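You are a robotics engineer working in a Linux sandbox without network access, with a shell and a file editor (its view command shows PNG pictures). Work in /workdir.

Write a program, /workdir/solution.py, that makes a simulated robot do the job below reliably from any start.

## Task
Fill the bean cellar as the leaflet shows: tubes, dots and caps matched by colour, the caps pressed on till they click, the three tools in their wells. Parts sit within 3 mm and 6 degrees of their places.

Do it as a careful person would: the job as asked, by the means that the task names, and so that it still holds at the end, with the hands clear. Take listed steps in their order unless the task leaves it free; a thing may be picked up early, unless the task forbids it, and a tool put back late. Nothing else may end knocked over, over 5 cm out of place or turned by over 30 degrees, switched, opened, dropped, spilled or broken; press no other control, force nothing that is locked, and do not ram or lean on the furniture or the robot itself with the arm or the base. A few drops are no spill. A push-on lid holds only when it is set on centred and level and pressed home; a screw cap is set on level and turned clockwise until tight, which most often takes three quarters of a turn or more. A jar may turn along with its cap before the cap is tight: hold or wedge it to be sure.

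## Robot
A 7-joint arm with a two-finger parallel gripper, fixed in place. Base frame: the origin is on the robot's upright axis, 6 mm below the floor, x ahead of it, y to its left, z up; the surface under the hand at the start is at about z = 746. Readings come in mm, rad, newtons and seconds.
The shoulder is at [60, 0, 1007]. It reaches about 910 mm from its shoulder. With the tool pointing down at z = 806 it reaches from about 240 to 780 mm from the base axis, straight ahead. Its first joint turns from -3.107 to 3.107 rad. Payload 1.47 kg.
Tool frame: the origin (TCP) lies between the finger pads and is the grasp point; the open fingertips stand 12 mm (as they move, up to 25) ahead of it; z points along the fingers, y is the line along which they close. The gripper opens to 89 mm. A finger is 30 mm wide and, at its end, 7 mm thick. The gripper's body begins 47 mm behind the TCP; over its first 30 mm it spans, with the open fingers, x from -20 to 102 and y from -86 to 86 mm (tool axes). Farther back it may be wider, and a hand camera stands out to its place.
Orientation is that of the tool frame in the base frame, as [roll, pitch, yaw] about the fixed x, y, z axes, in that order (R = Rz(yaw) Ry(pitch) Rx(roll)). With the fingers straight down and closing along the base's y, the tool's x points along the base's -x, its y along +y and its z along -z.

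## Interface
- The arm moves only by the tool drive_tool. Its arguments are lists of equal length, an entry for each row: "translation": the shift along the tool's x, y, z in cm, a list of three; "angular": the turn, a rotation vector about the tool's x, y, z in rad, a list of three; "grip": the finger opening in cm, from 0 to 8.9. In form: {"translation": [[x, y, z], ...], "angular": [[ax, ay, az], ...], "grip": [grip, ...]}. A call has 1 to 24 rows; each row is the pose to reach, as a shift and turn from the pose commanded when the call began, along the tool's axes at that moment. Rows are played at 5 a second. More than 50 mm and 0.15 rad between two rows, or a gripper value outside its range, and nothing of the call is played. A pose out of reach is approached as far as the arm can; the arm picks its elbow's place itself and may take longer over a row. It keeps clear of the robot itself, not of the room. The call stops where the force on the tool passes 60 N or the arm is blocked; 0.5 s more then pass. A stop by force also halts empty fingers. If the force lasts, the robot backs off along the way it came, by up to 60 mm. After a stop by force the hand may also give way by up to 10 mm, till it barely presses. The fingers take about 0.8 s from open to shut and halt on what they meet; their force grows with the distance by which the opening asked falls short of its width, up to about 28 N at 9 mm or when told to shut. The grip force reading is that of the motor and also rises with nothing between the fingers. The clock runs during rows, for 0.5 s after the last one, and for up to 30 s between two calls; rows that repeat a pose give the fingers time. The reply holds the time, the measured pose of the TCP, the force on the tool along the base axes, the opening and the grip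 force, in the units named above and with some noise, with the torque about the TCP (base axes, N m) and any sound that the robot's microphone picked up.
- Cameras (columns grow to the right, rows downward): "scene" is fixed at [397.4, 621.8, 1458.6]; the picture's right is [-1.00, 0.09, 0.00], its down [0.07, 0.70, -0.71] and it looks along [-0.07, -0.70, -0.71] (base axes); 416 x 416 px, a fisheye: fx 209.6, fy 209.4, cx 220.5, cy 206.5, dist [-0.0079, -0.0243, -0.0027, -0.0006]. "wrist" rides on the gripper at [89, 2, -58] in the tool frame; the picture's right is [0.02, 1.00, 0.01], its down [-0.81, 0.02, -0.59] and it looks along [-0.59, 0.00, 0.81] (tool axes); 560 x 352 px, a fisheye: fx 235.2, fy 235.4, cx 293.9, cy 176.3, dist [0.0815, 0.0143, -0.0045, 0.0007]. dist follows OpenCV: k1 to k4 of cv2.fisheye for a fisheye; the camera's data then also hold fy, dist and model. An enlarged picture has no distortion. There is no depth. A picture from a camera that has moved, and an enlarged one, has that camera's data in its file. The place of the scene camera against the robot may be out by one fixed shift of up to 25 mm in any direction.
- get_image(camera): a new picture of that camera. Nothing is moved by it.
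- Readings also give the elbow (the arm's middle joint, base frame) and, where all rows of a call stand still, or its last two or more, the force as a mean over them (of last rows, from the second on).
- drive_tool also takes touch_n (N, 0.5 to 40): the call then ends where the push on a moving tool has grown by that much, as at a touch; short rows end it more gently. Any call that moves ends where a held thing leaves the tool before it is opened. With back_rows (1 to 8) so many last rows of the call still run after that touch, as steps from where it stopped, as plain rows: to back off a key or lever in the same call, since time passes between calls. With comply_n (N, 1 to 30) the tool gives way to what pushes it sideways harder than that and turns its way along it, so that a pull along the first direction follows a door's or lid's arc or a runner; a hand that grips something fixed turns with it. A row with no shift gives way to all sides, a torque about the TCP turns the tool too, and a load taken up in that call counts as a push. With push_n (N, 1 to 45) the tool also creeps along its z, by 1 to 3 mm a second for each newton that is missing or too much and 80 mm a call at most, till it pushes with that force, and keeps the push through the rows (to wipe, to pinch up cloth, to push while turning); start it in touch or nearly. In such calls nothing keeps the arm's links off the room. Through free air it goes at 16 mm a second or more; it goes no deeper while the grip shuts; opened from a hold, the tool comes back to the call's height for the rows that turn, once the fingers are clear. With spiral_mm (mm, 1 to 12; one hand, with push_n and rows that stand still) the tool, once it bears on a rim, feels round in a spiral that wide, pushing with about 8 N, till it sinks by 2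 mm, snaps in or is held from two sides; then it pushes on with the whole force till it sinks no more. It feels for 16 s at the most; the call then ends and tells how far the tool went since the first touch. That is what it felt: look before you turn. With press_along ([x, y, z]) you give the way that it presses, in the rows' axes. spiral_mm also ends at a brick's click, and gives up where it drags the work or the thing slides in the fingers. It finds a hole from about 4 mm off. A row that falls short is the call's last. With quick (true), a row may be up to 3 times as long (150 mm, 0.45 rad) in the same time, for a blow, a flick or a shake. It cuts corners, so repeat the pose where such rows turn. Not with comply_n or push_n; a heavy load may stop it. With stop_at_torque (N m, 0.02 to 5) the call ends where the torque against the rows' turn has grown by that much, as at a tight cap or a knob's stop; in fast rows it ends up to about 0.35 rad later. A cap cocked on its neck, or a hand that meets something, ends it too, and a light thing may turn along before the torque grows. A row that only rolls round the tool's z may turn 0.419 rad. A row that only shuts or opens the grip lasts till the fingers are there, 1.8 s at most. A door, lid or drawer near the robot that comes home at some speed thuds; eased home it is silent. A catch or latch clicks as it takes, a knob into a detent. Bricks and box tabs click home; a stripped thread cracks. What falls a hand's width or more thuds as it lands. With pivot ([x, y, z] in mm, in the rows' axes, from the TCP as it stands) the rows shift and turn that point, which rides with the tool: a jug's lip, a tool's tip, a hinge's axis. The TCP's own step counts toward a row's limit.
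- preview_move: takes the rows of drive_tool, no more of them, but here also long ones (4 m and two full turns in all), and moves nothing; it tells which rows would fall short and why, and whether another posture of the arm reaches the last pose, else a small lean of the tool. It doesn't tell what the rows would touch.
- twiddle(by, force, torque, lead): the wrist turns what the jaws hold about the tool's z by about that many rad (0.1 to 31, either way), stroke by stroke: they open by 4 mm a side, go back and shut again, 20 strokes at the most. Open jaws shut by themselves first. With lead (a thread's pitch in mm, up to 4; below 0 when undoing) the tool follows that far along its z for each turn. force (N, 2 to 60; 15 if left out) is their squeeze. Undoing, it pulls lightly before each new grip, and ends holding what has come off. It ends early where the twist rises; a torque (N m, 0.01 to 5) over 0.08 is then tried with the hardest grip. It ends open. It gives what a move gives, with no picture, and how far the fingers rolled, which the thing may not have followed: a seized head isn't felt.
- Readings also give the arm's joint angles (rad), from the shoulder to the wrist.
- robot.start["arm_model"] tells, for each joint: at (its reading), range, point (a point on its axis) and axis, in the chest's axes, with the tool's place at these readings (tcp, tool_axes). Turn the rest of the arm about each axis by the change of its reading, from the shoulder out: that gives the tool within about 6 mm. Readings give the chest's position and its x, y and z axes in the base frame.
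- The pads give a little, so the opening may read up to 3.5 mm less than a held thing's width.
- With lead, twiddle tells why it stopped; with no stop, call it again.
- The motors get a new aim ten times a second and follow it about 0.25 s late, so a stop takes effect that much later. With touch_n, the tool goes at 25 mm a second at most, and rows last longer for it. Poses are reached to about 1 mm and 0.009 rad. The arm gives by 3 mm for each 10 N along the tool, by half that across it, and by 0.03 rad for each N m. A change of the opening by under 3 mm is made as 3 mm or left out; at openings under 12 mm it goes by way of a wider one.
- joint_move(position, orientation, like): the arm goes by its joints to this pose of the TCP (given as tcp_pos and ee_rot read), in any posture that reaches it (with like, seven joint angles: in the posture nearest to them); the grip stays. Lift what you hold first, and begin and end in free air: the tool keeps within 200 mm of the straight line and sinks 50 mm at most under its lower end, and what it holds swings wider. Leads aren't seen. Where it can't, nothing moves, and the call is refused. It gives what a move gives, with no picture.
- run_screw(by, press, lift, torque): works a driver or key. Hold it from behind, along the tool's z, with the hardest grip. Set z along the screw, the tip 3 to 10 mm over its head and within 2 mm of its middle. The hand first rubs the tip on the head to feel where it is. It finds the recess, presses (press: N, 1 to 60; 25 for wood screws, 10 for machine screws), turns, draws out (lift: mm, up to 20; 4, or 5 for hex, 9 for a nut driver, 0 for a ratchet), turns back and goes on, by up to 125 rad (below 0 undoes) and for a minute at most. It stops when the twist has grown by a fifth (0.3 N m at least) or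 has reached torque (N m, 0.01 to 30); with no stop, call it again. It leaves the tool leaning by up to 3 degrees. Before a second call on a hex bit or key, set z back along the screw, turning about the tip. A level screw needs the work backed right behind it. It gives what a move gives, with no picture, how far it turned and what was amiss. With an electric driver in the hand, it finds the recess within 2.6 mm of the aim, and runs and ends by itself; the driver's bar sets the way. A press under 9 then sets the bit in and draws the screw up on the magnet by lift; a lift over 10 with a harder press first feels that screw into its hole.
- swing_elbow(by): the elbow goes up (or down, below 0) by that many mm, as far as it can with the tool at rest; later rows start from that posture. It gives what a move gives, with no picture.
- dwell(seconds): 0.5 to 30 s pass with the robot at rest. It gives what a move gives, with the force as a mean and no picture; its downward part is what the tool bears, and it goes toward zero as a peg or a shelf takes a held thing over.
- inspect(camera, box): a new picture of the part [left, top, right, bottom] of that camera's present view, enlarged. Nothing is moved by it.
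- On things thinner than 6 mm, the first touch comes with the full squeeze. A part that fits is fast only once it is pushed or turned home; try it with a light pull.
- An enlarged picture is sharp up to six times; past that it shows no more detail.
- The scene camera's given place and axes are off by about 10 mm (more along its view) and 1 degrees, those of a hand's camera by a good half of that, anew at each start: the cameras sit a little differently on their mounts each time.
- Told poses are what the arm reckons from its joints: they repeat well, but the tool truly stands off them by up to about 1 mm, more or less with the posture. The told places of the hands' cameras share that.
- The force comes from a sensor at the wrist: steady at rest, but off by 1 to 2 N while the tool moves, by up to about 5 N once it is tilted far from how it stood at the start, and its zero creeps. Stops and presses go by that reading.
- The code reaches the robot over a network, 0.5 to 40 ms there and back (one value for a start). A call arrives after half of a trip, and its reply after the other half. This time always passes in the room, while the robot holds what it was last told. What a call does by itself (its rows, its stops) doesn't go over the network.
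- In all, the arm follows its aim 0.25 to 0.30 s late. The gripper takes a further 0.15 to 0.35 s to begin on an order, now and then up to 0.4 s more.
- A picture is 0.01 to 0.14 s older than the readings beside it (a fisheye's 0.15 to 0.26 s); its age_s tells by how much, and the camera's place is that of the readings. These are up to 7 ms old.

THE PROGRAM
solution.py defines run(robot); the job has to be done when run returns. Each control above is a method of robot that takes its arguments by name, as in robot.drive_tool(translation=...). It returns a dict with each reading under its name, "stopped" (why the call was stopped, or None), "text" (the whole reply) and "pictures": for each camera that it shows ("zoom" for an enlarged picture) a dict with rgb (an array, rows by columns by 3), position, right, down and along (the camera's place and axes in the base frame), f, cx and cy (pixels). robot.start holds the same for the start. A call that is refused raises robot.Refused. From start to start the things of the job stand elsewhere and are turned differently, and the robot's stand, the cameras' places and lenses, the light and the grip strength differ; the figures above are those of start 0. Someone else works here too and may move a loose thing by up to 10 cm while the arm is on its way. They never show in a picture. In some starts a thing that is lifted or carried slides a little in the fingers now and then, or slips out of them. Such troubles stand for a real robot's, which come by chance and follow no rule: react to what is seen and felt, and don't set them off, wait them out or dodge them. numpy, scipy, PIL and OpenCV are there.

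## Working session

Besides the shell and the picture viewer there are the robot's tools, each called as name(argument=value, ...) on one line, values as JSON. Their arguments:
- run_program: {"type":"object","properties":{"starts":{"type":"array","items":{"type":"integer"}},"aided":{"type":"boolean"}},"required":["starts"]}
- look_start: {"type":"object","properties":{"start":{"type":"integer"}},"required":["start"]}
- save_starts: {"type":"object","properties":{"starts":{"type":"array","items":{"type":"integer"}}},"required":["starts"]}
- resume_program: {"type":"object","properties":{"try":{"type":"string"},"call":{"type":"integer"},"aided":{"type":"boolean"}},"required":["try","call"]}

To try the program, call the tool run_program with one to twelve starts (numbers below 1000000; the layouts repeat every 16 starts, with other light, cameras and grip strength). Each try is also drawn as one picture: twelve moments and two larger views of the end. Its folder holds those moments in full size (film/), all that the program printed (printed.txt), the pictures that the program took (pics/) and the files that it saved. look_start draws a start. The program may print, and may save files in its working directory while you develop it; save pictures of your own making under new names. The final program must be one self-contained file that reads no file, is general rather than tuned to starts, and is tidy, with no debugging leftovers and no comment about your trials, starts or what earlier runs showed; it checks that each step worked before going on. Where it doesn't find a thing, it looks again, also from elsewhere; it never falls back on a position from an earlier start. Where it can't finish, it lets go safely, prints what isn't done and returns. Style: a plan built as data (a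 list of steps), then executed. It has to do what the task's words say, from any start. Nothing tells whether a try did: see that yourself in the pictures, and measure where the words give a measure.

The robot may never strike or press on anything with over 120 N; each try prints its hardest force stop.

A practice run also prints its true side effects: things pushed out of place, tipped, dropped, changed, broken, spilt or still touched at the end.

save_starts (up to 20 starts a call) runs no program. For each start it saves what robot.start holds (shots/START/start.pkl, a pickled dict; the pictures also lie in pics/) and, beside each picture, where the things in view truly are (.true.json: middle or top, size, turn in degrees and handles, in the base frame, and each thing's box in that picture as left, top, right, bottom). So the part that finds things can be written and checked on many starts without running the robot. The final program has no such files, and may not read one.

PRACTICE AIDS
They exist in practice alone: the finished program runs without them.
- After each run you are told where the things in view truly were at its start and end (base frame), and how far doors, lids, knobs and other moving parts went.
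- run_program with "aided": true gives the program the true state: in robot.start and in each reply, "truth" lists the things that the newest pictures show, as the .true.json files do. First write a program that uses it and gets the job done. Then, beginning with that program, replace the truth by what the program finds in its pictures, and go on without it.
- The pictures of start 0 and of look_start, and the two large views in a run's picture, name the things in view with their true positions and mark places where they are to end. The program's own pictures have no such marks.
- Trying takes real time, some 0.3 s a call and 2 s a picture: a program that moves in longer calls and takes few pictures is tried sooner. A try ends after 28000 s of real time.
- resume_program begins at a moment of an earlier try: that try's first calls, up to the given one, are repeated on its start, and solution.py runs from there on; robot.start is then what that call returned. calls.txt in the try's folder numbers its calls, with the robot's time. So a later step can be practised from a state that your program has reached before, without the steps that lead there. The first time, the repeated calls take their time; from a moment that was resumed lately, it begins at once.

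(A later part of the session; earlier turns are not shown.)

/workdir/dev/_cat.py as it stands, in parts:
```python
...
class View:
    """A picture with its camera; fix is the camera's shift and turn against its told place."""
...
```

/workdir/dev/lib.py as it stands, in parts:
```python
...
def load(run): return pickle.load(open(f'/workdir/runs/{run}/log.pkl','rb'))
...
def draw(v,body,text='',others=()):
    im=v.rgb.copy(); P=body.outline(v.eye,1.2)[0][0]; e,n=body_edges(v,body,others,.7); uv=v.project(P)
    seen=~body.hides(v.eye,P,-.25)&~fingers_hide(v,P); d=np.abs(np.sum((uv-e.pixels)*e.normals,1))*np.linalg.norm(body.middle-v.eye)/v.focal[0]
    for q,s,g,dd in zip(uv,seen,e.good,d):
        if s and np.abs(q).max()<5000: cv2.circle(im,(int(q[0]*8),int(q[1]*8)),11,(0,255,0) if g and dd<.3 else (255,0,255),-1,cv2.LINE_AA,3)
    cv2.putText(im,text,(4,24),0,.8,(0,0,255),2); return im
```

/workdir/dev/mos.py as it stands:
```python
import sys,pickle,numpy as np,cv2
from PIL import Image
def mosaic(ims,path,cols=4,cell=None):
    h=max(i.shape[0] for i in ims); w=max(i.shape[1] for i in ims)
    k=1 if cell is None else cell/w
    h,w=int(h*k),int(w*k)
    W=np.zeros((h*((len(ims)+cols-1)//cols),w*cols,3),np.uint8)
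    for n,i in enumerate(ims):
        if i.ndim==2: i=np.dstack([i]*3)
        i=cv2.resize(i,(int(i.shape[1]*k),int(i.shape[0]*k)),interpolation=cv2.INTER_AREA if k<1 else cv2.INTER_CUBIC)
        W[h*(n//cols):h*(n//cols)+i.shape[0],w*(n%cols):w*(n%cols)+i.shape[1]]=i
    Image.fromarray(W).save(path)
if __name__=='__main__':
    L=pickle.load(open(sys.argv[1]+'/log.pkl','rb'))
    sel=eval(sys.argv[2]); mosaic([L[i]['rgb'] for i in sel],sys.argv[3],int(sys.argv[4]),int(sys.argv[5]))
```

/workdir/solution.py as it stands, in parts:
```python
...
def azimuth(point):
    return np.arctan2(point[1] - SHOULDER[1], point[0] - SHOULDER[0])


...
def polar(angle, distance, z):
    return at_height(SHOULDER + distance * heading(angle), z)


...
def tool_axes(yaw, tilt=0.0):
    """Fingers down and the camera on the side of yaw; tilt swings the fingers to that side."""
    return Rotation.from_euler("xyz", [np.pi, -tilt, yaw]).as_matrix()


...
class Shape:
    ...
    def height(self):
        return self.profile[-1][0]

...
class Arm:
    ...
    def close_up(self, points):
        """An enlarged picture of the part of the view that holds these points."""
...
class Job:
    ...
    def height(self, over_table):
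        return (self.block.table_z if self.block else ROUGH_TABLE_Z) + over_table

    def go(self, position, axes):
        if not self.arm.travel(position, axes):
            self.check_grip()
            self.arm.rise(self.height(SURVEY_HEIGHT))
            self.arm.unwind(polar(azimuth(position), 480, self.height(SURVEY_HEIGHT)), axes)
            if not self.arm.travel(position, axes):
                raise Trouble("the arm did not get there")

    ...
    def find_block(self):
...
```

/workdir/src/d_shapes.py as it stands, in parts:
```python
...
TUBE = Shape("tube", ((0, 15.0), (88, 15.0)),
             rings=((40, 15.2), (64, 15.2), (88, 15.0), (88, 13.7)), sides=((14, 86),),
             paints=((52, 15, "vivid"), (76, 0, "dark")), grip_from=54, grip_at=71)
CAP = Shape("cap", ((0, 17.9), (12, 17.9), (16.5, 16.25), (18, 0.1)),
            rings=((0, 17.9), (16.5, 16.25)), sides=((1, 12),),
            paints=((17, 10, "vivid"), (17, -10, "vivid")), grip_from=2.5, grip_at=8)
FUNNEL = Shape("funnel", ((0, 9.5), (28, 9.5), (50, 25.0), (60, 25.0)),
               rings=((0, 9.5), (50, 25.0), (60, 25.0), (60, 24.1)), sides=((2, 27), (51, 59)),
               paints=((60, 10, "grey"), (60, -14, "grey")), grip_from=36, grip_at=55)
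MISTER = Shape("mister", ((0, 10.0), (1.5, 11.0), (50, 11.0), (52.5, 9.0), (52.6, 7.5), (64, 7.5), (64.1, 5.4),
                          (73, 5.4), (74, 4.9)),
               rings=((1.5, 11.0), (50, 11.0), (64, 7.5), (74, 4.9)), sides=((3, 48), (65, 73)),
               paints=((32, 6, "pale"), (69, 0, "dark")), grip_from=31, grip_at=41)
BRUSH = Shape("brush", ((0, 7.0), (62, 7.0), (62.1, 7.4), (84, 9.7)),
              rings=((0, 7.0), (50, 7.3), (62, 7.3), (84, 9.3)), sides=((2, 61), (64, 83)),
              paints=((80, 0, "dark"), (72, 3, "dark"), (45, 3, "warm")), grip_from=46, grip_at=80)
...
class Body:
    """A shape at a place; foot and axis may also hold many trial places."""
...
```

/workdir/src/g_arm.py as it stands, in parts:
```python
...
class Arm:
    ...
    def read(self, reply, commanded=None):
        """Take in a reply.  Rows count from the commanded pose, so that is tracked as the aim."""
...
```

```bash
cd /workdir && grep -n "" runs/009_start0/trace.txt | sed -n '/TAKE red cap/,/PRESS orange/p' | cut -d: -f2- | cut -c1-200 | sed 's/q3 [-0-9.]* q7 [-0-9.]*//' | grep -v -E "PLACE|CARRY|block True"
```

```text
[158 246s] TAKE red cap
[158 246s] grasp euler [3.14 0.   0.16] az 1.06 open 50 room 5.6
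[159 248s]    drive 3  [627.2, 273.9, 976.3] F [0.2, -0.1, -0.4] w 49.9 0.1  T[356.0, 528.0, 772.0] tilt 0
[160 252s]    drive 15  [357.4, 529.9, 976.9] F [-0.1, -0.3, 0.2] w 49.9 0.0  T[356.0, 528.0, 772.0] tilt 0
[161 253s]    drive 5  [357.2, 529.3, 891.5] F [-0.1, -0.4, 0.1] w 49.9 0.1  T[356.0, 528.0, 772.0] tilt 0
[162 253s] measure share 0.95 d [ 0.1  -1.48  2.49] axis [-0.06  0.04] mid [357.1  527.52 770.99] T[356.0, 528.0, 772.0] tilt 0
[163 255s]    drive 3  [357.4, 528.8, 818.6] F [-0.1, -0.3, -0.1] w 49.9 0.1  T[356.0, 528.0, 772.0] tilt 0
[164 256s]    drive 6 {'touch_n': 8} [357.7, 528.0, 789.5] F [0.0, -0.3, -0.1] w 49.9 0.1  T[356.0, 528.0, 772.0] tilt 0
[165 258s]    drive 2  [357.7, 527.9, 789.4] F [-0.2, -0.3, 0.0] w 36.4 28.4  T[356.0, 528.0, 772.0] tilt 0
[166 259s]    drive 3  [357.9, 528.4, 809.9] F [-0.1, -0.3, -0.2] w 36.4 27.7  T[356.0, 529.0, 792.0] tilt 0
[167 261s]    drive 6  [357.8, 527.2, 974.5] F [-0.1, -0.2, -0.5] w 36.4 27.8  T[356.0, 528.0, 957.0] tilt 0
[168 265s]    drive 20  [430.6, 391.4, 976.3] F [0.0, 0.1, -0.2] w 36.4 27.9  T[430.0, 391.0, 959.0] tilt 0
[169 265s] measure share 0.91 d [-0.56 -0.24 -0.84] axis [-0.12  0.1 ] mid [431.36 390.58 957.21] T[430.0, 391.0, 959.0] tilt 0
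[169 265s] held [-1.04  0.25 28.18] [-0.3 -0.1] mid [431.36 390.58 957.21]
[171 267s]    drive 3  [431.7, 392.1, 900.5] F [-0.3, -0.2, -0.4] w 36.4 28.1  T[431.0, 392.0, 883.0] tilt 0
[172 269s]    drive 6 {'touch_n': 5} [431.4, 392.2, 881.2] F [0.1, -0.3, 0.0] w 36.4 28.3  T[431.0, 392.0, 863.0] tilt 0
[172 269s] ENTER red cap
[173 269s] measure share 0.89 d [0.05 0.06 0.  ] axis [-0.21 -0.06] mid [432.1  391.25 862.12] T[431.0, 392.0, 864.0] tilt 0
[173 269s] held [-0.97  0.18 28.18] [-0.48 -0.03] mid [432.11 391.25 862.12]
[174 270s]    drive 1  [431.6, 391.3, 876.9] F [-0.1, -0.3, 0.1] w 36.4 27.7  T[431.0, 391.0, 859.0] tilt 0
[175 272s]    drive 9 {'touch_n': 2.5} [432.0, 391.3, 870.2] F [-0.1, -0.5, -0.1] w 36.4 27.7  T[431.0, 391.0, 852.0] tilt 0
[175 272s] depth 4.87 off [-0.1 -0.1]
[176 275s]    drive 11 {'touch_n': 12} [432.8, 391.8, 863.0] F [-1.0, -0.5, 5.1] w 36.4 28.3  T[432.0, 392.0, 845.0] tilt 0
[176 275s] LET_GO
[177 277s]    drive 2  [432.7, 391.6, 863.1] F [-0.1, -0.3, 0.1] w 46.3 0.1  T[432.0, 392.0, 845.0] tilt 0
[178 278s]    drive 4  [432.0, 391.4, 905.4] F [0.0, -0.2, 0.0] w 46.3 0.0  T[432.0, 392.0, 845.0] tilt 0
[178 278s] PRESS red cap
[179 279s]    drive 1  [433.2, 390.2, 902.2] F [0.0, -0.2, 0.1] w 46.3 0.1  T[432.0, 392.0, 845.0] tilt 0
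[180 281s]    drive 2  [433.0, 390.3, 902.1] F [0.0, -0.1, -0.1] w 0.0 22.0  T[432.0, 392.0, 845.0] tilt 0
[181 284s]    drive 14 {'touch_n': 5} [433.0, 391.0, 878.6] F [-0.1, -0.5, 1.0] w 0.0 21.7  stopped in row 14: TOUCH T[432.0, 392.0, 845.0] tilt 0
[182 288s]    drive 16 {'touch_n': 35} [434.0, 392.5, 878.5] F [-3.5, -4.8, 22.7] w 0.0 21.6  T[433.0, 393.0, 845.0] tilt 1
[183 289s]    drive 4  [432.2, 389.8, 914.2] F [-0.2, -0.2, -0.1] w 0.0 22.4  T[431.0, 392.0, 845.0] tilt 0
[184 289s] measure share 0.96 d [-0.03  0.32  0.22] axis [-0.07 -0.  ] mid [432.7  390.85 844.09] T[431.0, 392.0, 845.0] tilt 0
[184 289s] TAKE orange cap
[184 289s] grasp euler [3.14 0.   1.21] az 1.21 open 50 room 20.9
[185 291s]    drive 2  [432.9, 390.6, 970.7] F [0.0, -0.3, 0.1] w 49.9 0.2  T[249.0, 501.0, 772.0] tilt 0
[186 294s]    drive 12  [249.7, 502.5, 972.4] F [0.3, -0.1, 0.0] w 49.9 0.1  T[249.0, 501.0, 772.0] tilt 0
[187 296s]    drive 5  [250.3, 502.1, 887.6] F [0.1, -0.2, 0.1] w 49.9 0.0  T[249.0, 501.0, 772.0] tilt 0
[188 296s] measure share 0.96 d [ 0.82 -1.46 -0.38] axis [-0.05 -0.04] mid [250.82 500.54 770.62] T[249.0, 501.0, 772.0] tilt 0
[189 297s]    drive 3  [251.0, 500.5, 816.0] F [0.0, 0.0, 0.1] w 49.9 0.0  T[249.0, 501.0, 772.0] tilt 0
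[190 299s]    drive 6 {'touch_n': 8} [250.5, 500.1, 787.0] F [0.1, -0.4, 0.3] w 49.9 0.0  T[249.0, 501.0, 772.0] tilt 0
[191 300s]    drive 2  [250.6, 501.0, 786.9] F [-0.1, 0.0, 1.0] w 35.9 28.5  T[249.0, 501.0, 772.0] tilt 0
[192 302s]    drive 3  [250.4, 500.9, 806.8] F [0.1, -0.1, -0.2] w 35.9 27.7  T[249.0, 501.0, 791.0] tilt 0
[193 303s]    drive 6  [250.8, 500.1, 974.0] F [0.2, -0.1, -0.4] w 35.9 27.9  T[250.0, 500.0, 959.0] tilt 0
[194 308s]    drive 19  [471.9, 366.5, 974.9] F [0.0, -0.2, -0.1] w 35.9 28.1  T[471.0, 367.0, 959.0] tilt 0
[195 308s] measure share 0.95 d [-0.75 -0.05 -0.8 ] axis [0.44 0.11] mid [471.11 366.85 958.36] T[471.0, 367.0, 959.0] tilt 0
[195 308s] held [-0.79  0.07 25.64] [ 0.14 -0.11] mid [471.11 366.85 958.36]
[197 309s]    drive 3  [471.9, 366.5, 897.3] F [-0.2, -0.3, 0.1] w 35.9 27.6  T[471.0, 367.0, 882.0] tilt 0
[198 311s]    drive 6 {'touch_n': 5} [470.9, 366.9, 876.9] F [0.1, 0.0, -0.1] w 35.9 28.0  T[470.0, 368.0, 862.0] tilt 0
[198 311s] ENTER orange cap
[199 311s] measure share 0.97 d [-0.04  0.06  0.19] axis [ 0.11 -0.17] mid [470.23 367.3  860.54] T[470.0, 368.0, 862.0] tilt 0
[199 311s] held [-1.02 -0.02 25.58] [0.32 0.06] mid [470.1  367.39 860.41]
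[200 312s]    drive 1  [471.0, 367.1, 873.8] F [0.1, -0.1, -0.2] w 35.9 27.8  T[470.0, 368.0, 858.0] tilt 0
[201 315s]    drive 9 {'touch_n': 2.5} [471.0, 366.8, 866.6] F [0.1, -0.3, -0.1] w 35.9 28.3  T[470.0, 368.0, 851.0] tilt 0
[201 315s] depth 5.88 off [-0.54  0.29]
[202 317s]    drive 10 {'touch_n': 12} [471.7, 367.0, 860.8] F [-0.9, -0.3, 5.0] w 35.9 27.9  T[471.0, 368.0, 845.0] tilt 0
[202 317s] LET_GO
[203 319s]    drive 2  [471.5, 366.9, 860.9] F [0.1, -0.2, 0.1] w 46.0 0.1  T[471.0, 368.0, 845.0] tilt 0
[204 320s]    drive 4  [471.3, 366.2, 904.5] F [-0.1, -0.3, -0.1] w 46.0 0.1  T[471.0, 368.0, 845.0] tilt 0
[204 320s] PRESS orange cap
```

```bash
cd /workdir && grep -E "TAKE|held|depth|heard|TROUB" runs/009_start6/trace.txt | cut -c1-170 | sed 's/q3 [-0-9.]* q7 [-0-9.]*//' | head -100; tail -32 runs/009_start6/trace.txt | head -16 | cut -c1-250
```

```text
[30 51s] TAKE red tube
[41 77s] held [-40.9    0.19  72.  ] [32.27  0.14] mid [369.88 233.47 926.87]
[45 81s] held [-40.96   0.15  72.16] [32.23  0.21] mid [369.79 233.65 825.5 ]
[47 85s] depth 5.52 off [-2.88 -0.  ]
[51 90s] TAKE orange tube
[62 109s] held [ 0.55  0.12 79.03] [-0.75  0.18] mid [414.78 230.99 930.75]
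[66 112s] held [ 0.67  0.15 79.16] [-0.76  0.19] mid [414.71 231.35 825.73]
[68 116s] depth 1.98 off [-0.16 -0.57]
[70 117s] held [ 0.81  0.06 79.18] [-0.8   0.17] mid [414.62 231.25 821.2 ]
[72 120s] depth 4.90 off [ 0.62 -0.41]
[76 126s] TAKE yellow tube
[87 144s] held [-0.29  0.03 78.02] [-0.14  0.22] mid [458.83 226.41 932.36]
[91 149s] held [ 0.36  0.24 78.21] [-0.74  0.27] mid [459.39 227.76 825.87]
[93 153s] depth 5.13 off [ 0.25 -0.01]
[97 158s] TAKE green tube
[108 177s] held [-22.38   0.57  78.08] [17.33 -0.05] mid [504.18 224.76 928.58]
[112 182s] held [-22.32   0.24  78.27] [17.41  0.03] mid [503.54 224.81 826.13]
[114 186s] depth 5.08 off [-1.43 -0.55]
[118 192s] TAKE blue tube
[129 209s] held [-14.16   0.31  79.78] [11.2 -0.1] mid [548.26 221.32 929.49]
[133 213s] held [-14.42   0.6   79.71] [11.26 -0.17] mid [548.26 221.8  826.8 ]
[135 218s] depth 4.51 off [-0.82 -0.02]
[139 222s] TAKE purple tube
[150 239s] held [-29.42   0.07  77.56] [22.56  0.15] mid [593.16 218.84 927.32]
[154 243s] held [-29.9    0.01  77.37] [22.46  0.28] mid [592.88 219.33 826.3 ]
[156 247s] depth 4.81 off [-1.64 -0.43]
[160 253s] TAKE red cap
[171 269s] held [-0.34  0.57 27.19] [0.02 0.19] mid [369.43 231.86 948.36]
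[175 272s] held [-0.48  0.25 27.11] [0.29 0.11] mid [369.98 232.95 851.14]
[177 275s] depth 1.34 off [ 0.17 -0.14]
[179 277s] held [-0.31  0.29 27.1 ] [0.22 0.06] mid [366.93 232.21 846.46]
[181 280s] depth 0.53 off [0.01 0.42]
[184 283s] depth 0.43 off [0.93 0.26]
[187 287s] depth 0.43 off [ 0.35 -0.83]
[190 290s] depth 0.53 off [ 0.26 -0.7 ]
[193 294s] depth 0.53 off [-0.69 -0.47]
[196 298s] depth 0.52 off [-1.23  0.88]
[199 301s] depth 0.43 off [0.8  0.46]
[202 311s]    drive 3 {'push_n': 8, 'spiral_mm': 4} [368.4, 234.3, 851.7] F [0.1, -0.4, 0.9] w 35.1 27.6  the tool went since the first touch: [-3.4, -0.9, 
[202 311s] depth 11.73 off [-2.93 -1.31]
[209 326s]    drive 16 {'touch_n': 35} [373.4, 235.6, 866.7] F [0.5, 0.0, 1.1] w 0.0 21.7  heard: snap stopped in row 16: TOUCH T[370.0, 234.0, 833.0] tilt 
[211 327s] TAKE orange cap
[222 346s] held [ 0.    0.16 27.4 ] [-0.07  0.22] mid [415.9  229.41 947.96]
[226 350s] held [ 0.08  0.58 27.38] [0.07 0.23] mid [414.62 230.38 851.37]
[228 353s] depth 5.31 off [-0.21 -0.3 ]
[235 369s]    drive 16 {'touch_n': 35} [415.1, 231.3, 866.5] F [0.4, 0.4, 0.9] w 0.0 22.0  heard: snap stopped in row 16: TOUCH T[414.0, 230.0, 833.0] tilt 
[237 370s] TAKE yellow cap
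[248 388s] held [ 0.59  0.41 27.68] [-0.11  0.08] mid [458.02 227.21 948.78]
[252 392s] held [ 0.21  0.28 27.58] [0.05 0.12] mid [459.08 227.46 851.38]
[254 395s] depth 1.41 off [-0.12  0.03]
[256 396s] held [ 0.26  0.42 27.52] [0.23 0.03] mid [459.15 227.87 845.84]
[258 399s] depth 0.44 off [ 0.43 -0.07]
[261 403s] depth 0.54 off [ 0.75 -0.48]
[264 406s] depth 0.55 off [ 0.42 -0.49]
[267 410s] depth 5.14 off [-0.72 -0.82]
[274 426s]    drive 16 {'touch_n': 35} [461.0, 228.4, 866.4] F [-8.5, -4.4, 31.1] w 0.0 22.0  heard: snap T[461.0, 229.0, 833.0] tilt 1
[276 427s] TAKE green cap
[287 445s] held [ 0.35  0.59 24.97] [-0.16  0.08] mid [503.74 225.32 949.49]
[291 448s] held [ 0.46  0.31 25.04] [-0.03  0.15] mid [503.15 225.45 850.22]
[293 452s] depth 6.17 off [-0.22 -0.59]
[300 466s]    drive 15 {'touch_n': 35} [504.7, 225.5, 866.2] F [-9.4, -1.4, 28.1] w 0.0 22.3  heard: snap T[506.0, 225.0, 833.0] tilt 1
[302 468s] TAKE blue cap
[313 486s] held [ 0.01  0.27 25.9 ] [ 0.07 -0.15] mid [547.4  221.66 948.86]
[317 490s] held [-0.12  0.44 25.81] [ 0.24 -0.12] mid [548.32 221.91 850.95]
[319 493s] depth 1.44 off [-0.03 -0.41]
[321 494s] held [ 0.15  0.07 25.82] [ 0.24 -0.12] mid [548.52 222.49 846.14]
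[323 497s] depth 1.15 off [-0.01  0.1 ]
[326 501s] depth 1.15 off [0.15 0.03]
[329 505s] depth 0.85 off [ 0.52 -0.99]
[332 509s] depth 5.05 off [-0.45 -0.32]
[339 524s]    drive 16 {'touch_n': 35} [549.5, 222.0, 866.4] F [-8.4, -2.1, 26.4] w 0.0 22.2  heard: snap T[551.0, 223.0, 833.0] tilt 1
[341 526s] TAKE purple cap
[352 544s] held [-0.66  0.57 25.37] [ 0.06 -0.15] mid [592.39 219.93 949.89]
[356 548s] held [-0.41  0.32 25.38] [-0.   -0.13] mid [593.43 219.4  851.77]
[358 551s] depth 4.81 off [ 0.53 -0.8 ]
[367 568s] TAKE funnel
[377 584s]    drive 24  [380.3, 375.2, 965.8] F [0.6, 0.4, 0.2] w 37.7 0.1  heard: thud stopped in row 8: the held thing left the tool T[374.0, 401.0, 783.0
[377 584s] TROUBLE carry it slipped out of the fingers
[376 582s]    drive 5  [339.6, 466.3, 965.0] F [0.3, 0.4, -0.5] w 48.4 27.8 q3 -0.8 q7 -0.2 T[340.0, 466.0, 939.0] tilt 0
[377 584s]    drive 24  [380.3, 375.2, 965.8] F [0.6, 0.4, 0.2] w 37.7 0.1 q3 -1.0 q7 0.5 heard: thud stopped in row 8: the held thing left the tool T[374.0, 401.0, 783.0] tilt 1
[377 584s] TROUBLE carry it slipped out of the fingers
[377 584s] Traceback (most recent call last):
  File "solution.py", line 1186, in run
    try: _run(_Spy(robot))
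         ~~~~^^^^^^^^^^^^^
  File "solution.py", line 1120, in run
    job.place(step)
    ~~~~~~~~~^^^^^^
  File "solution.py", line 1160, in new
    try: r = old(*a, **k)
             ~~~^^^^^^^^^
  File "solution.py", line 1095, in place
    self.carry(step)
    ~~~~~~~~~~^^^^^^
```

```bash
cd /workdir && grep -E "^\[(17[1-9]|18[0-4]|20[1-9]|25[1-9]|26[4-8]|36[0-6]) " runs/009_start6/trace.txt | cut -c1-220 | sed 's/q3 [-0-9.]* q7 [-0-9.]*//; s/   drive/ d/' | grep -v -E "PLACE|CARRY|measure"; grep -E "measure" runs/009_start6/trace.txt | grep -E "^\[(51|76|97|118|139|160) "
```

```text
[171 269s] held [-0.34  0.57 27.19] [0.02 0.19] mid [369.43 231.86 948.36]
[172 269s] block True [479.53 197.97 776.62] -3.78
[173 271s]  d 3  [370.0, 233.5, 888.7] F [0.6, 0.0, 0.4] w 35.1 27.9  T[371.0, 234.0, 871.0] tilt 0
[174 272s]  d 6 {'touch_n': 5} [370.1, 233.4, 869.3] F [0.4, -0.3, 0.1] w 35.1 28.2  T[371.0, 234.0, 852.0] tilt 1
[174 272s] ENTER red cap
[175 272s] held [-0.48  0.25 27.11] [0.29 0.11] mid [369.98 232.95 851.14]
[175 272s] block True [478.28 201.84 776.62] -1.27
[176 274s]  d 1  [367.4, 232.7, 865.6] F [0.5, -0.1, 0.1] w 35.1 27.4  T[368.0, 233.0, 848.0] tilt 1
[177 275s]  d 9 {'touch_n': 2.5} [367.2, 232.9, 862.1] F [0.4, -0.3, 0.3] w 35.1 28.0  stopped in row 7: TOUCH T[368.0, 233.0, 845.0] tilt 1
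[177 275s] depth 1.34 off [ 0.17 -0.14]
[178 277s]  d 3  [366.9, 232.6, 864.6] F [0.4, -0.3, 0.0] w 35.1 27.5  T[368.0, 233.0, 847.0] tilt 1
[179 277s] held [-0.31  0.29 27.1 ] [0.22 0.06] mid [366.93 232.21 846.46]
[179 277s] block True [480.12 194.8  776.62] -5.92
[180 278s]  d 1  [371.7, 233.9, 865.6] F [0.4, -0.1, 0.2] w 35.1 28.3  T[372.0, 234.0, 848.0] tilt 0
[181 280s]  d 9 {'touch_n': 2.5} [372.0, 234.0, 862.9] F [0.6, -0.1, 0.4] w 35.1 27.8  stopped in row 7: TOUCH T[373.0, 234.0, 845.0] tilt 0
[181 280s] depth 0.53 off [0.01 0.42]
[182 281s]  d 3  [371.8, 234.1, 865.0] F [0.6, 0.0, -0.2] w 35.1 28.1  T[373.0, 234.0, 847.0] tilt 0
[183 282s]  d 1  [372.3, 234.9, 866.0] F [0.4, 0.0, -0.1] w 35.1 27.8  T[373.0, 235.0, 848.0] tilt 1
[184 283s]  d 9 {'touch_n': 2.5} [372.5, 234.7, 863.0] F [0.4, -0.3, 0.3] w 35.1 28.1  stopped in row 7: TOUCH T[373.0, 235.0, 845.0] tilt 0
[184 283s] depth 0.43 off [0.93 0.26]
[201 303s]  d 1  [371.4, 234.6, 863.4] F [0.4, -0.2, 0.0] w 35.1 27.8  T[372.0, 235.0, 846.0] tilt 0
[202 311s]  d 3 {'push_n': 8, 'spiral_mm': 4} [368.4, 234.3, 851.7] F [0.1, -0.4, 0.9] w 35.1 27.6  the tool went since the first touch: [-3.4, -0.9, -11.1] stopped in row 3: it sank and bears again, 
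[202 311s] depth 11.73 off [-2.93 -1.31]
[203 313s]  d 4 {'touch_n': 12} [369.3, 234.8, 851.6] F [-1.9, -2.7, 8.5] w 35.1 27.7  T[370.0, 235.0, 834.0] tilt 0
[203 313s] LET_GO
[204 315s]  d 2  [369.2, 234.6, 851.7] F [0.3, -0.1, 0.0] w 45.2 0.0  T[370.0, 234.0, 834.0] tilt 0
[205 316s]  d 4  [368.7, 234.4, 895.3] F [0.4, 0.0, -0.1] w 45.2 0.1  T[370.0, 234.0, 834.0] tilt 0
[205 316s] PRESS red cap
[206 317s]  d 1  [371.8, 234.3, 890.7] F [0.5, -0.2, 0.0] w 45.2 0.1  T[370.0, 234.0, 834.0] tilt 0
[207 319s]  d 2  [371.7, 234.4, 890.8] F [0.5, -0.2, 0.0] w 0.0 23.1  T[370.0, 234.0, 834.0] tilt 0
[208 322s]  d 14 {'touch_n': 5} [371.8, 234.4, 867.7] F [0.3, -0.1, 0.3] w 0.0 23.0  stopped in row 14: TOUCH T[370.0, 234.0, 834.0] tilt 0
[209 326s]  d 16 {'touch_n': 35} [373.4, 235.6, 866.7] F [0.5, 0.0, 1.1] w 0.0 21.7  heard: snap stopped in row 16: TOUCH T[370.0, 234.0, 833.0] tilt 0
[251 392s]  d 6 {'touch_n': 5} [458.9, 227.8, 870.0] F [0.3, 0.4, 0.1] w 35.7 28.4  T[460.0, 227.0, 852.0] tilt 0
[251 392s] ENTER yellow cap
[252 392s] held [ 0.21  0.28 27.58] [0.05 0.12] mid [459.08 227.46 851.38]
[252 392s] block True [479.4  198.41 776.62] -3.77
[253 393s]  d 1  [459.1, 227.8, 865.8] F [0.3, 0.2, 0.0] w 35.7 28.2  T[460.0, 227.0, 848.0] tilt 0
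[254 395s]  d 9 {'touch_n': 2.5} [458.6, 228.0, 862.5] F [0.2, 0.3, 0.3] w 35.7 28.1  stopped in row 7: TOUCH T[460.0, 228.0, 845.0] tilt 0
[254 395s] depth 1.41 off [-0.12  0.03]
[255 396s]  d 3  [458.9, 228.3, 864.4] F [0.4, 0.2, 0.0] w 35.7 28.1  T[460.0, 228.0, 847.0] tilt 0
[256 396s] held [ 0.26  0.42 27.52] [0.23 0.03] mid [459.15 227.87 845.84]
[256 396s] block True [479.63 198.38 776.62] -3.78
[257 397s]  d 1  [458.9, 228.2, 865.8] F [0.2, 0.4, 0.0] w 35.7 28.4  T[461.0, 228.0, 848.0] tilt 1
[258 399s]  d 9 {'touch_n': 2.5} [459.2, 228.3, 863.4] F [0.3, 0.4, 0.4] w 35.7 27.8  stopped in row 7: TOUCH T[461.0, 228.0, 845.0] tilt 1
[258 399s] depth 0.44 off [ 0.43 -0.07]
[259 400s]  d 3  [459.0, 228.3, 865.7] F [0.4, 0.3, -0.1] w 35.7 27.8  T[461.0, 228.0, 848.0] tilt 1
[264 406s]  d 9 {'touch_n': 2.5} [459.4, 228.6, 863.3] F [0.4, 0.3, 0.4] w 35.7 28.1  stopped in row 6: TOUCH T[461.0, 228.0, 845.0] tilt 0
[264 406s] depth 0.55 off [ 0.42 -0.49]
[265 407s]  d 3  [459.2, 228.3, 865.6] F [0.3, 0.3, -0.1] w 35.7 28.3  T[461.0, 228.0, 848.0] tilt 0
[266 408s]  d 1  [458.5, 228.6, 865.8] F [0.2, 0.1, 0.0] w 35.7 27.8  T[460.0, 228.0, 848.0] tilt 1
[267 410s]  d 9 {'touch_n': 2.5} [458.0, 228.9, 858.7] F [0.1, 0.3, 0.1] w 35.7 27.8  T[460.0, 229.0, 841.0] tilt 1
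[267 410s] depth 5.14 off [-0.72 -0.82]
[268 413s]  d 10 {'touch_n': 12} [458.2, 229.0, 852.0] F [-2.2, -1.3, 7.2] w 35.7 28.1  T[460.0, 229.0, 834.0] tilt 1
[268 413s] LET_GO
[360 556s]  d 2  [594.0, 219.9, 850.3] F [0.2, 0.4, 0.3] w 46.1 0.0  T[594.0, 220.0, 834.0] tilt 0
[361 557s]  d 4  [593.0, 219.8, 895.9] F [0.3, 0.4, 0.1] w 46.1 0.1  T[594.0, 220.0, 834.0] tilt 0
[361 557s] PRESS purple cap
[362 558s]  d 1  [592.7, 219.4, 891.6] F [0.3, 0.3, 0.2] w 46.1 0.1  T[594.0, 220.0, 834.0] tilt 0
[363 560s]  d 2  [592.7, 219.4, 891.5] F [0.3, 0.3, 0.3] w 0.0 21.5  T[594.0, 220.0, 834.0] tilt 0
[364 563s]  d 14 {'touch_n': 5} [593.7, 219.0, 867.5] F [0.1, 0.4, 1.1] w 0.0 22.4  stopped in row 14: TOUCH T[594.0, 220.0, 834.0] tilt 0
[365 567s]  d 15 {'touch_n': 35} [594.0, 218.6, 867.0] F [-6.0, -1.6, 24.5] w 0.0 22.1  T[595.0, 219.0, 834.0] tilt 0
[366 568s]  d 4  [592.0, 219.0, 904.3] F [0.3, 0.5, 0.3] w 0.0 21.5  T[593.0, 220.0, 834.0] tilt 0
[51 90s] measure share 0.87 d [-0.22  0.22 -0.95] axis [-0.19  0.03] mid [369.33 233.79 791.59] T[370.0, 234.0, 793.0] tilt 0
[76 126s] measure share 0.85 d [-0.23 -0.09 -1.08] axis [-0.21  0.  ] mid [414.03 230.45 791.46] T[415.0, 231.0, 793.0] tilt 0
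[97 158s] measure share 0.85 d [-0.68  0.33 -1.03] axis [-0.18  0.17] mid [458.5  227.99 791.51] T[459.0, 228.0, 793.0] tilt 0
[118 192s] measure share 0.85 d [-0.33  0.16 -1.72] axis [-0.18 -0.01] mid [503.58 225.09 790.82] T[504.0, 225.0, 793.0] tilt 0
[139 222s] measure share 0.80 d [-0.75  0.12 -1.43] axis [-0.38 -0.04] mid [547.86 222.06 791.11] T[549.0, 222.0, 793.0] tilt 0
[160 253s] measure share 0.78 d [ 0.67  0.34 -0.89] axis [-0.    0.01] mid [593.55 219.39 791.65] T[594.0, 219.0, 793.0] tilt 0
```

View /workdir/runs/009_start6/film.png

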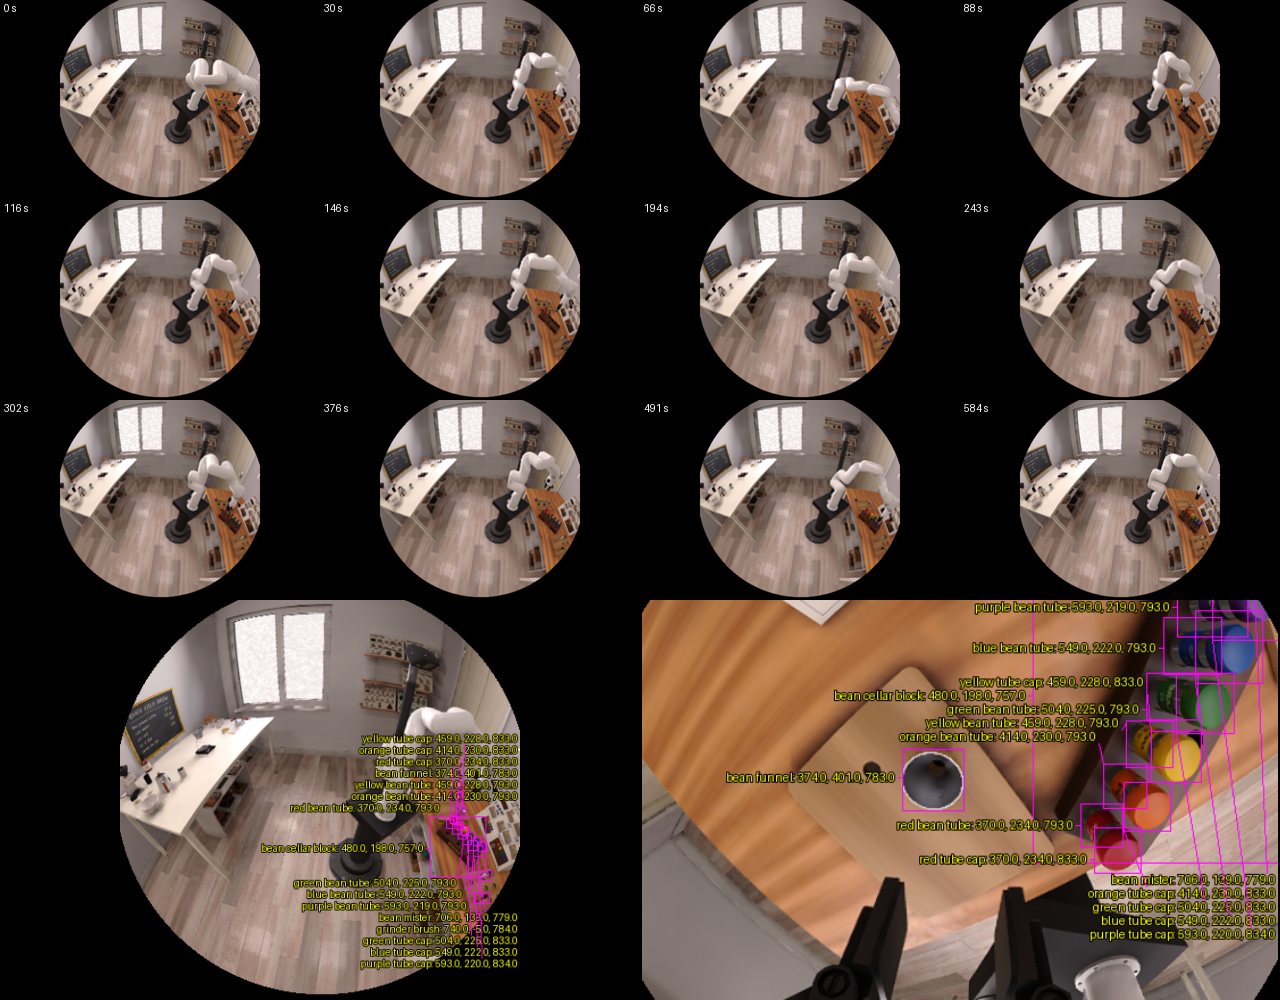

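```bash
cd /workdir && cat dev/lib.py && cat > dev/showfit.py <<'EOF'
import sys; sys.path.insert(0,'/workdir/dev')
from lib import *
import pickle
from PIL import Image
SH={s.name:s for s in (TUBE,CAP,FUNNEL,MISTER,BRUSH)}
def dec(e): return Body(SH[e[0]],e[1],e[2],e[3])
def fitview(run,f):
    import glob
    fn=glob.glob(f'/workdir/runs/{run}/pics/{f["n"]:03d}_*.png')[0]
    return View({**f['pic'],'rgb':np.array(Image.open(fn).convert('RGB'))},f['fix'])
if __name__=='__main__':
    ims=[]
    for a in sys.argv[1:]:
        run,ns=a.split(':'); fits=pickle.load(open(f'/workdir/runs/{run}/fits.pkl','rb'))
        for n in ns.split(','):
            raw=n.endswith('r'); n=int(n.rstrip('r'))
            f=[f for f in fits if f['n']==n][-1]; v=fitview(run,f)
            ims.append(v.rgb if raw else draw(v,dec(f['fit'])))
    mosaic(ims,'/tmp/m.png')
EOF
```

```text
import glob,pickle,json,time,sys
sys.path.insert(0,'/workdir/dev')
from mos import mosaic
open('/workdir/dev/_cat.py','w').write(''.join(open(f).read() for f in sorted(glob.glob('/workdir/src/*.py'))))
from _cat import *
np.set_printoptions(precision=2,suppress=True,linewidth=170)
def load(run): return pickle.load(open(f'/workdir/runs/{run}/log.pkl','rb'))
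KIND={'bean tube':TUBE,'tube cap':CAP,'funnel':FUNNEL,'mister':MISTER,'brush':BRUSH}
def kind(n):
    for k,s in KIND.items():
        if n.endswith(k): return s
def draw(v,body,text='',others=()):
    im=v.rgb.copy(); P=body.outline(v.eye,1.2)[0][0]; e,n=body_edges(v,body,others,.7); uv=v.project(P)
    seen=~body.hides(v.eye,P,-.25)&~fingers_hide(v,P); d=np.abs(np.sum((uv-e.pixels)*e.normals,1))*np.linalg.norm(body.middle-v.eye)/v.focal[0]
    for q,s,g,dd in zip(uv,seen,e.good,d):
        if s and np.abs(q).max()<5000: cv2.circle(im,(int(q[0]*8),int(q[1]*8)),11,(0,255,0) if g and dd<.3 else (255,0,255),-1,cv2.LINE_AA,3)
    cv2.putText(im,text,(4,24),0,.8,(0,0,255),2); return im
```

```bash
cd /workdir && cat dev/mos.py; ls runs/009_start0/pics | head -5; nproc; python3 dev/showfit.py 009_start0:64r,64,44r,173r 2>&1 | tail -3
```

```text
import sys,pickle,numpy as np,cv2
from PIL import Image
def mosaic(ims,path,cols=4,cell=None):
    h=max(i.shape[0] for i in ims); w=max(i.shape[1] for i in ims)
    k=1 if cell is None else cell/w
    h,w=int(h*k),int(w*k)
    W=np.zeros((h*((len(ims)+cols-1)//cols),w*cols,3),np.uint8)
    for n,i in enumerate(ims):
        if i.ndim==2: i=np.dstack([i]*3)
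        i=cv2.resize(i,(int(i.shape[1]*k),int(i.shape[0]*k)),interpolation=cv2.INTER_AREA if k<1 else cv2.INTER_CUBIC)
        W[h*(n//cols):h*(n//cols)+i.shape[0],w*(n%cols):w*(n%cols)+i.shape[1]]=i
    Image.fromarray(W).save(path)
if __name__=='__main__':
    L=pickle.load(open(sys.argv[1]+'/log.pkl','rb'))
    sel=eval(sys.argv[2]); mosaic([L[i]['rgb'] for i in sel],sys.argv[3],int(sys.argv[4]),int(sys.argv[5]))
000_scene.json
000_scene.png
000_wrist.json
000_wrist.png
005_zoom.json
2
    fn=glob.glob(f'/workdir/runs/{run}/pics/{f["n"]:03d}_*.png')[0]
       ~~~~~~~~~~~~~~~~~~~~~~~~~~~~~~~~~~~~~~~~~~~~~~~~~~~~~~~~~^^^
IndexError: list index out of range
```

```bash
cd /workdir && ls runs/009_start0/pics | grep png | tr '\n' ' '; sed -n '1,8p;60,66p' runs/009_start0/calls.txt | cut -c1-150; du -sh runs/009_start6; df -h /workdir | tail -1
```

```text
000_scene.png 000_wrist.png 005_zoom.png 007_zoom.png 010_zoom.png 012_zoom.png 015_zoom.png 017_zoom.png 020_zoom.png 022_wrist.png 025_wrist.png 027_wrist.png 030_wrist.png 032_wrist.png 035_wrist.png 037_wrist.png 041_zoom.png 050_zoom.png 051_zoom.png 054_zoom.png 062_zoom.png 071_zoom.png 080_zoom.png 081_zoom.png 084_zoom.png 091_zoom.png 096_zoom.png 105_zoom.png 106_zoom.png 109_zoom.png 116_zoom.png 121_zoom.png 129_zoom.png 130_zoom.png 133_zoom.png 140_zoom.png 145_zoom.png 153_zoom.png 154_zoom.png 157_zoom.png 164_zoom.png 168_zoom.png 176_zoom.png 177_zoom.png 180_zoom.png 187_zoom.png 192_zoom.png 200_zoom.png 201_zoom.png 204_zoom.png 216_zoom.png 221_zoom.png 228_zoom.png 229_zoom.png 232_zoom.png 245_zoom.png 249_zoom.png 1 1.4 s drive_tool
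2 5.0 s joint_move
3 7.1 s drive_tool
4 7.1 s inspect
5 11.1 s drive_tool
6 11.1 s inspect
7 14.3 s drive_tool
8 14.3 s inspect
60 101.9 s drive_tool
61 103.0 s drive_tool
62 104.6 s drive_tool
63 109.3 s drive_tool
64 109.3 s inspect
65 110.1 s inspect
66 111.3 s drive_tool
33M	runs/009_start6
/dev/vda        252G  2.0G   80G   3% /
```

```bash
cd /workdir && python3 - <<'EOF'
s=open('dev/showfit.py').read()
s=s.replace("""    import glob
    fn=glob.glob(f'/workdir/runs/{run}/pics/{f["n"]:03d}_*.png')[0]
""","""    fn=picfile(run,f['n'])
""").replace("def fitview","""def picfile(run,n):
    ns=[int(l.split()[0]) for l in open(f'/workdir/runs/{run}/calls.txt') if 'inspect' in l or 'get_image' in l]
    fs=sorted([p for p in glob.glob(f'/workdir/runs/{run}/pics/*.png') if not p.split('/')[-1].startswith('000_')],key=lambda p:int(p.split('/')[-1].split('_')[0]))
    assert len(ns)==len(fs),(len(ns),len(fs))
    return fs[ns.index(n)]
def fitview""").replace("mosaic(ims,'/tmp/m.png')","mosaic(ims,'/tmp/m.png',min(len(ims),4),400)")
open('dev/showfit.py','w').write(s)
EOF
python3 dev/showfit.py 009_start0:64r,64,44r,173r 2>&1 | tail -3
```

```text
(no output)
```

View /tmp/m.png

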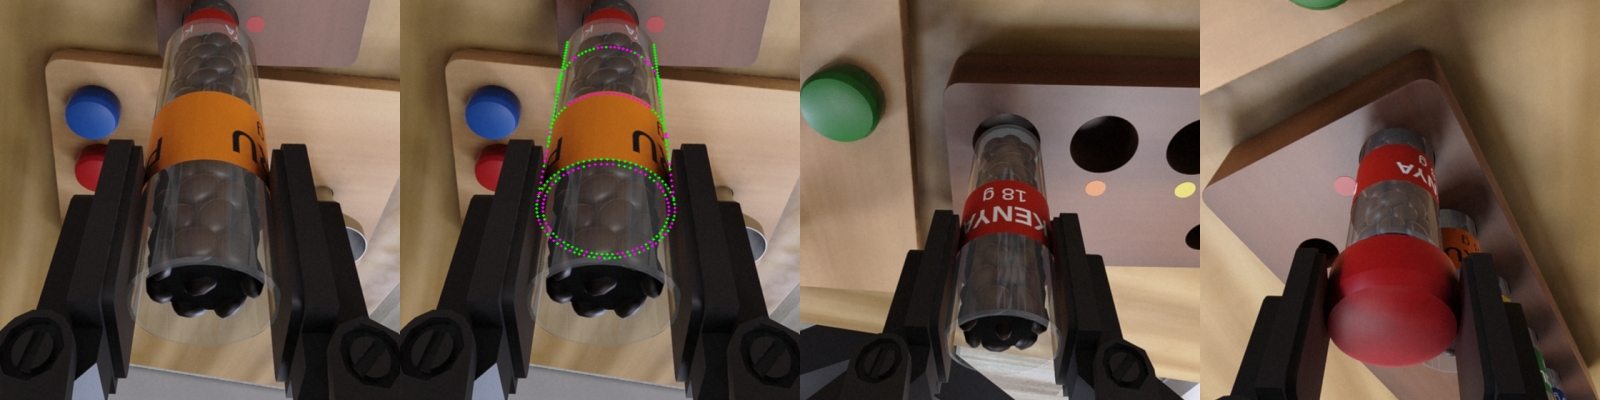

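```bash
cd /workdir && cat > dev/leafrun.py <<'EOF'

def run(robot):
    job = Job(robot); arm = job.arm
    block, _ = job.find_block()
    b = azimuth(block.top)
    job.go(polar(b, 520, job.height(300)), tool_axes(b, 1.45))
    v = arm.close_up(np.array([polar(b + s, 800, job.height(h)) for s in (-0.42, 0.42) for h in (0, 270)]))
    cv2.imwrite('leaf.png', v.rgb[..., ::-1])
EOF
cat src/*.py dev/leafrun.py > solution.py
```

```text
(no output)
```

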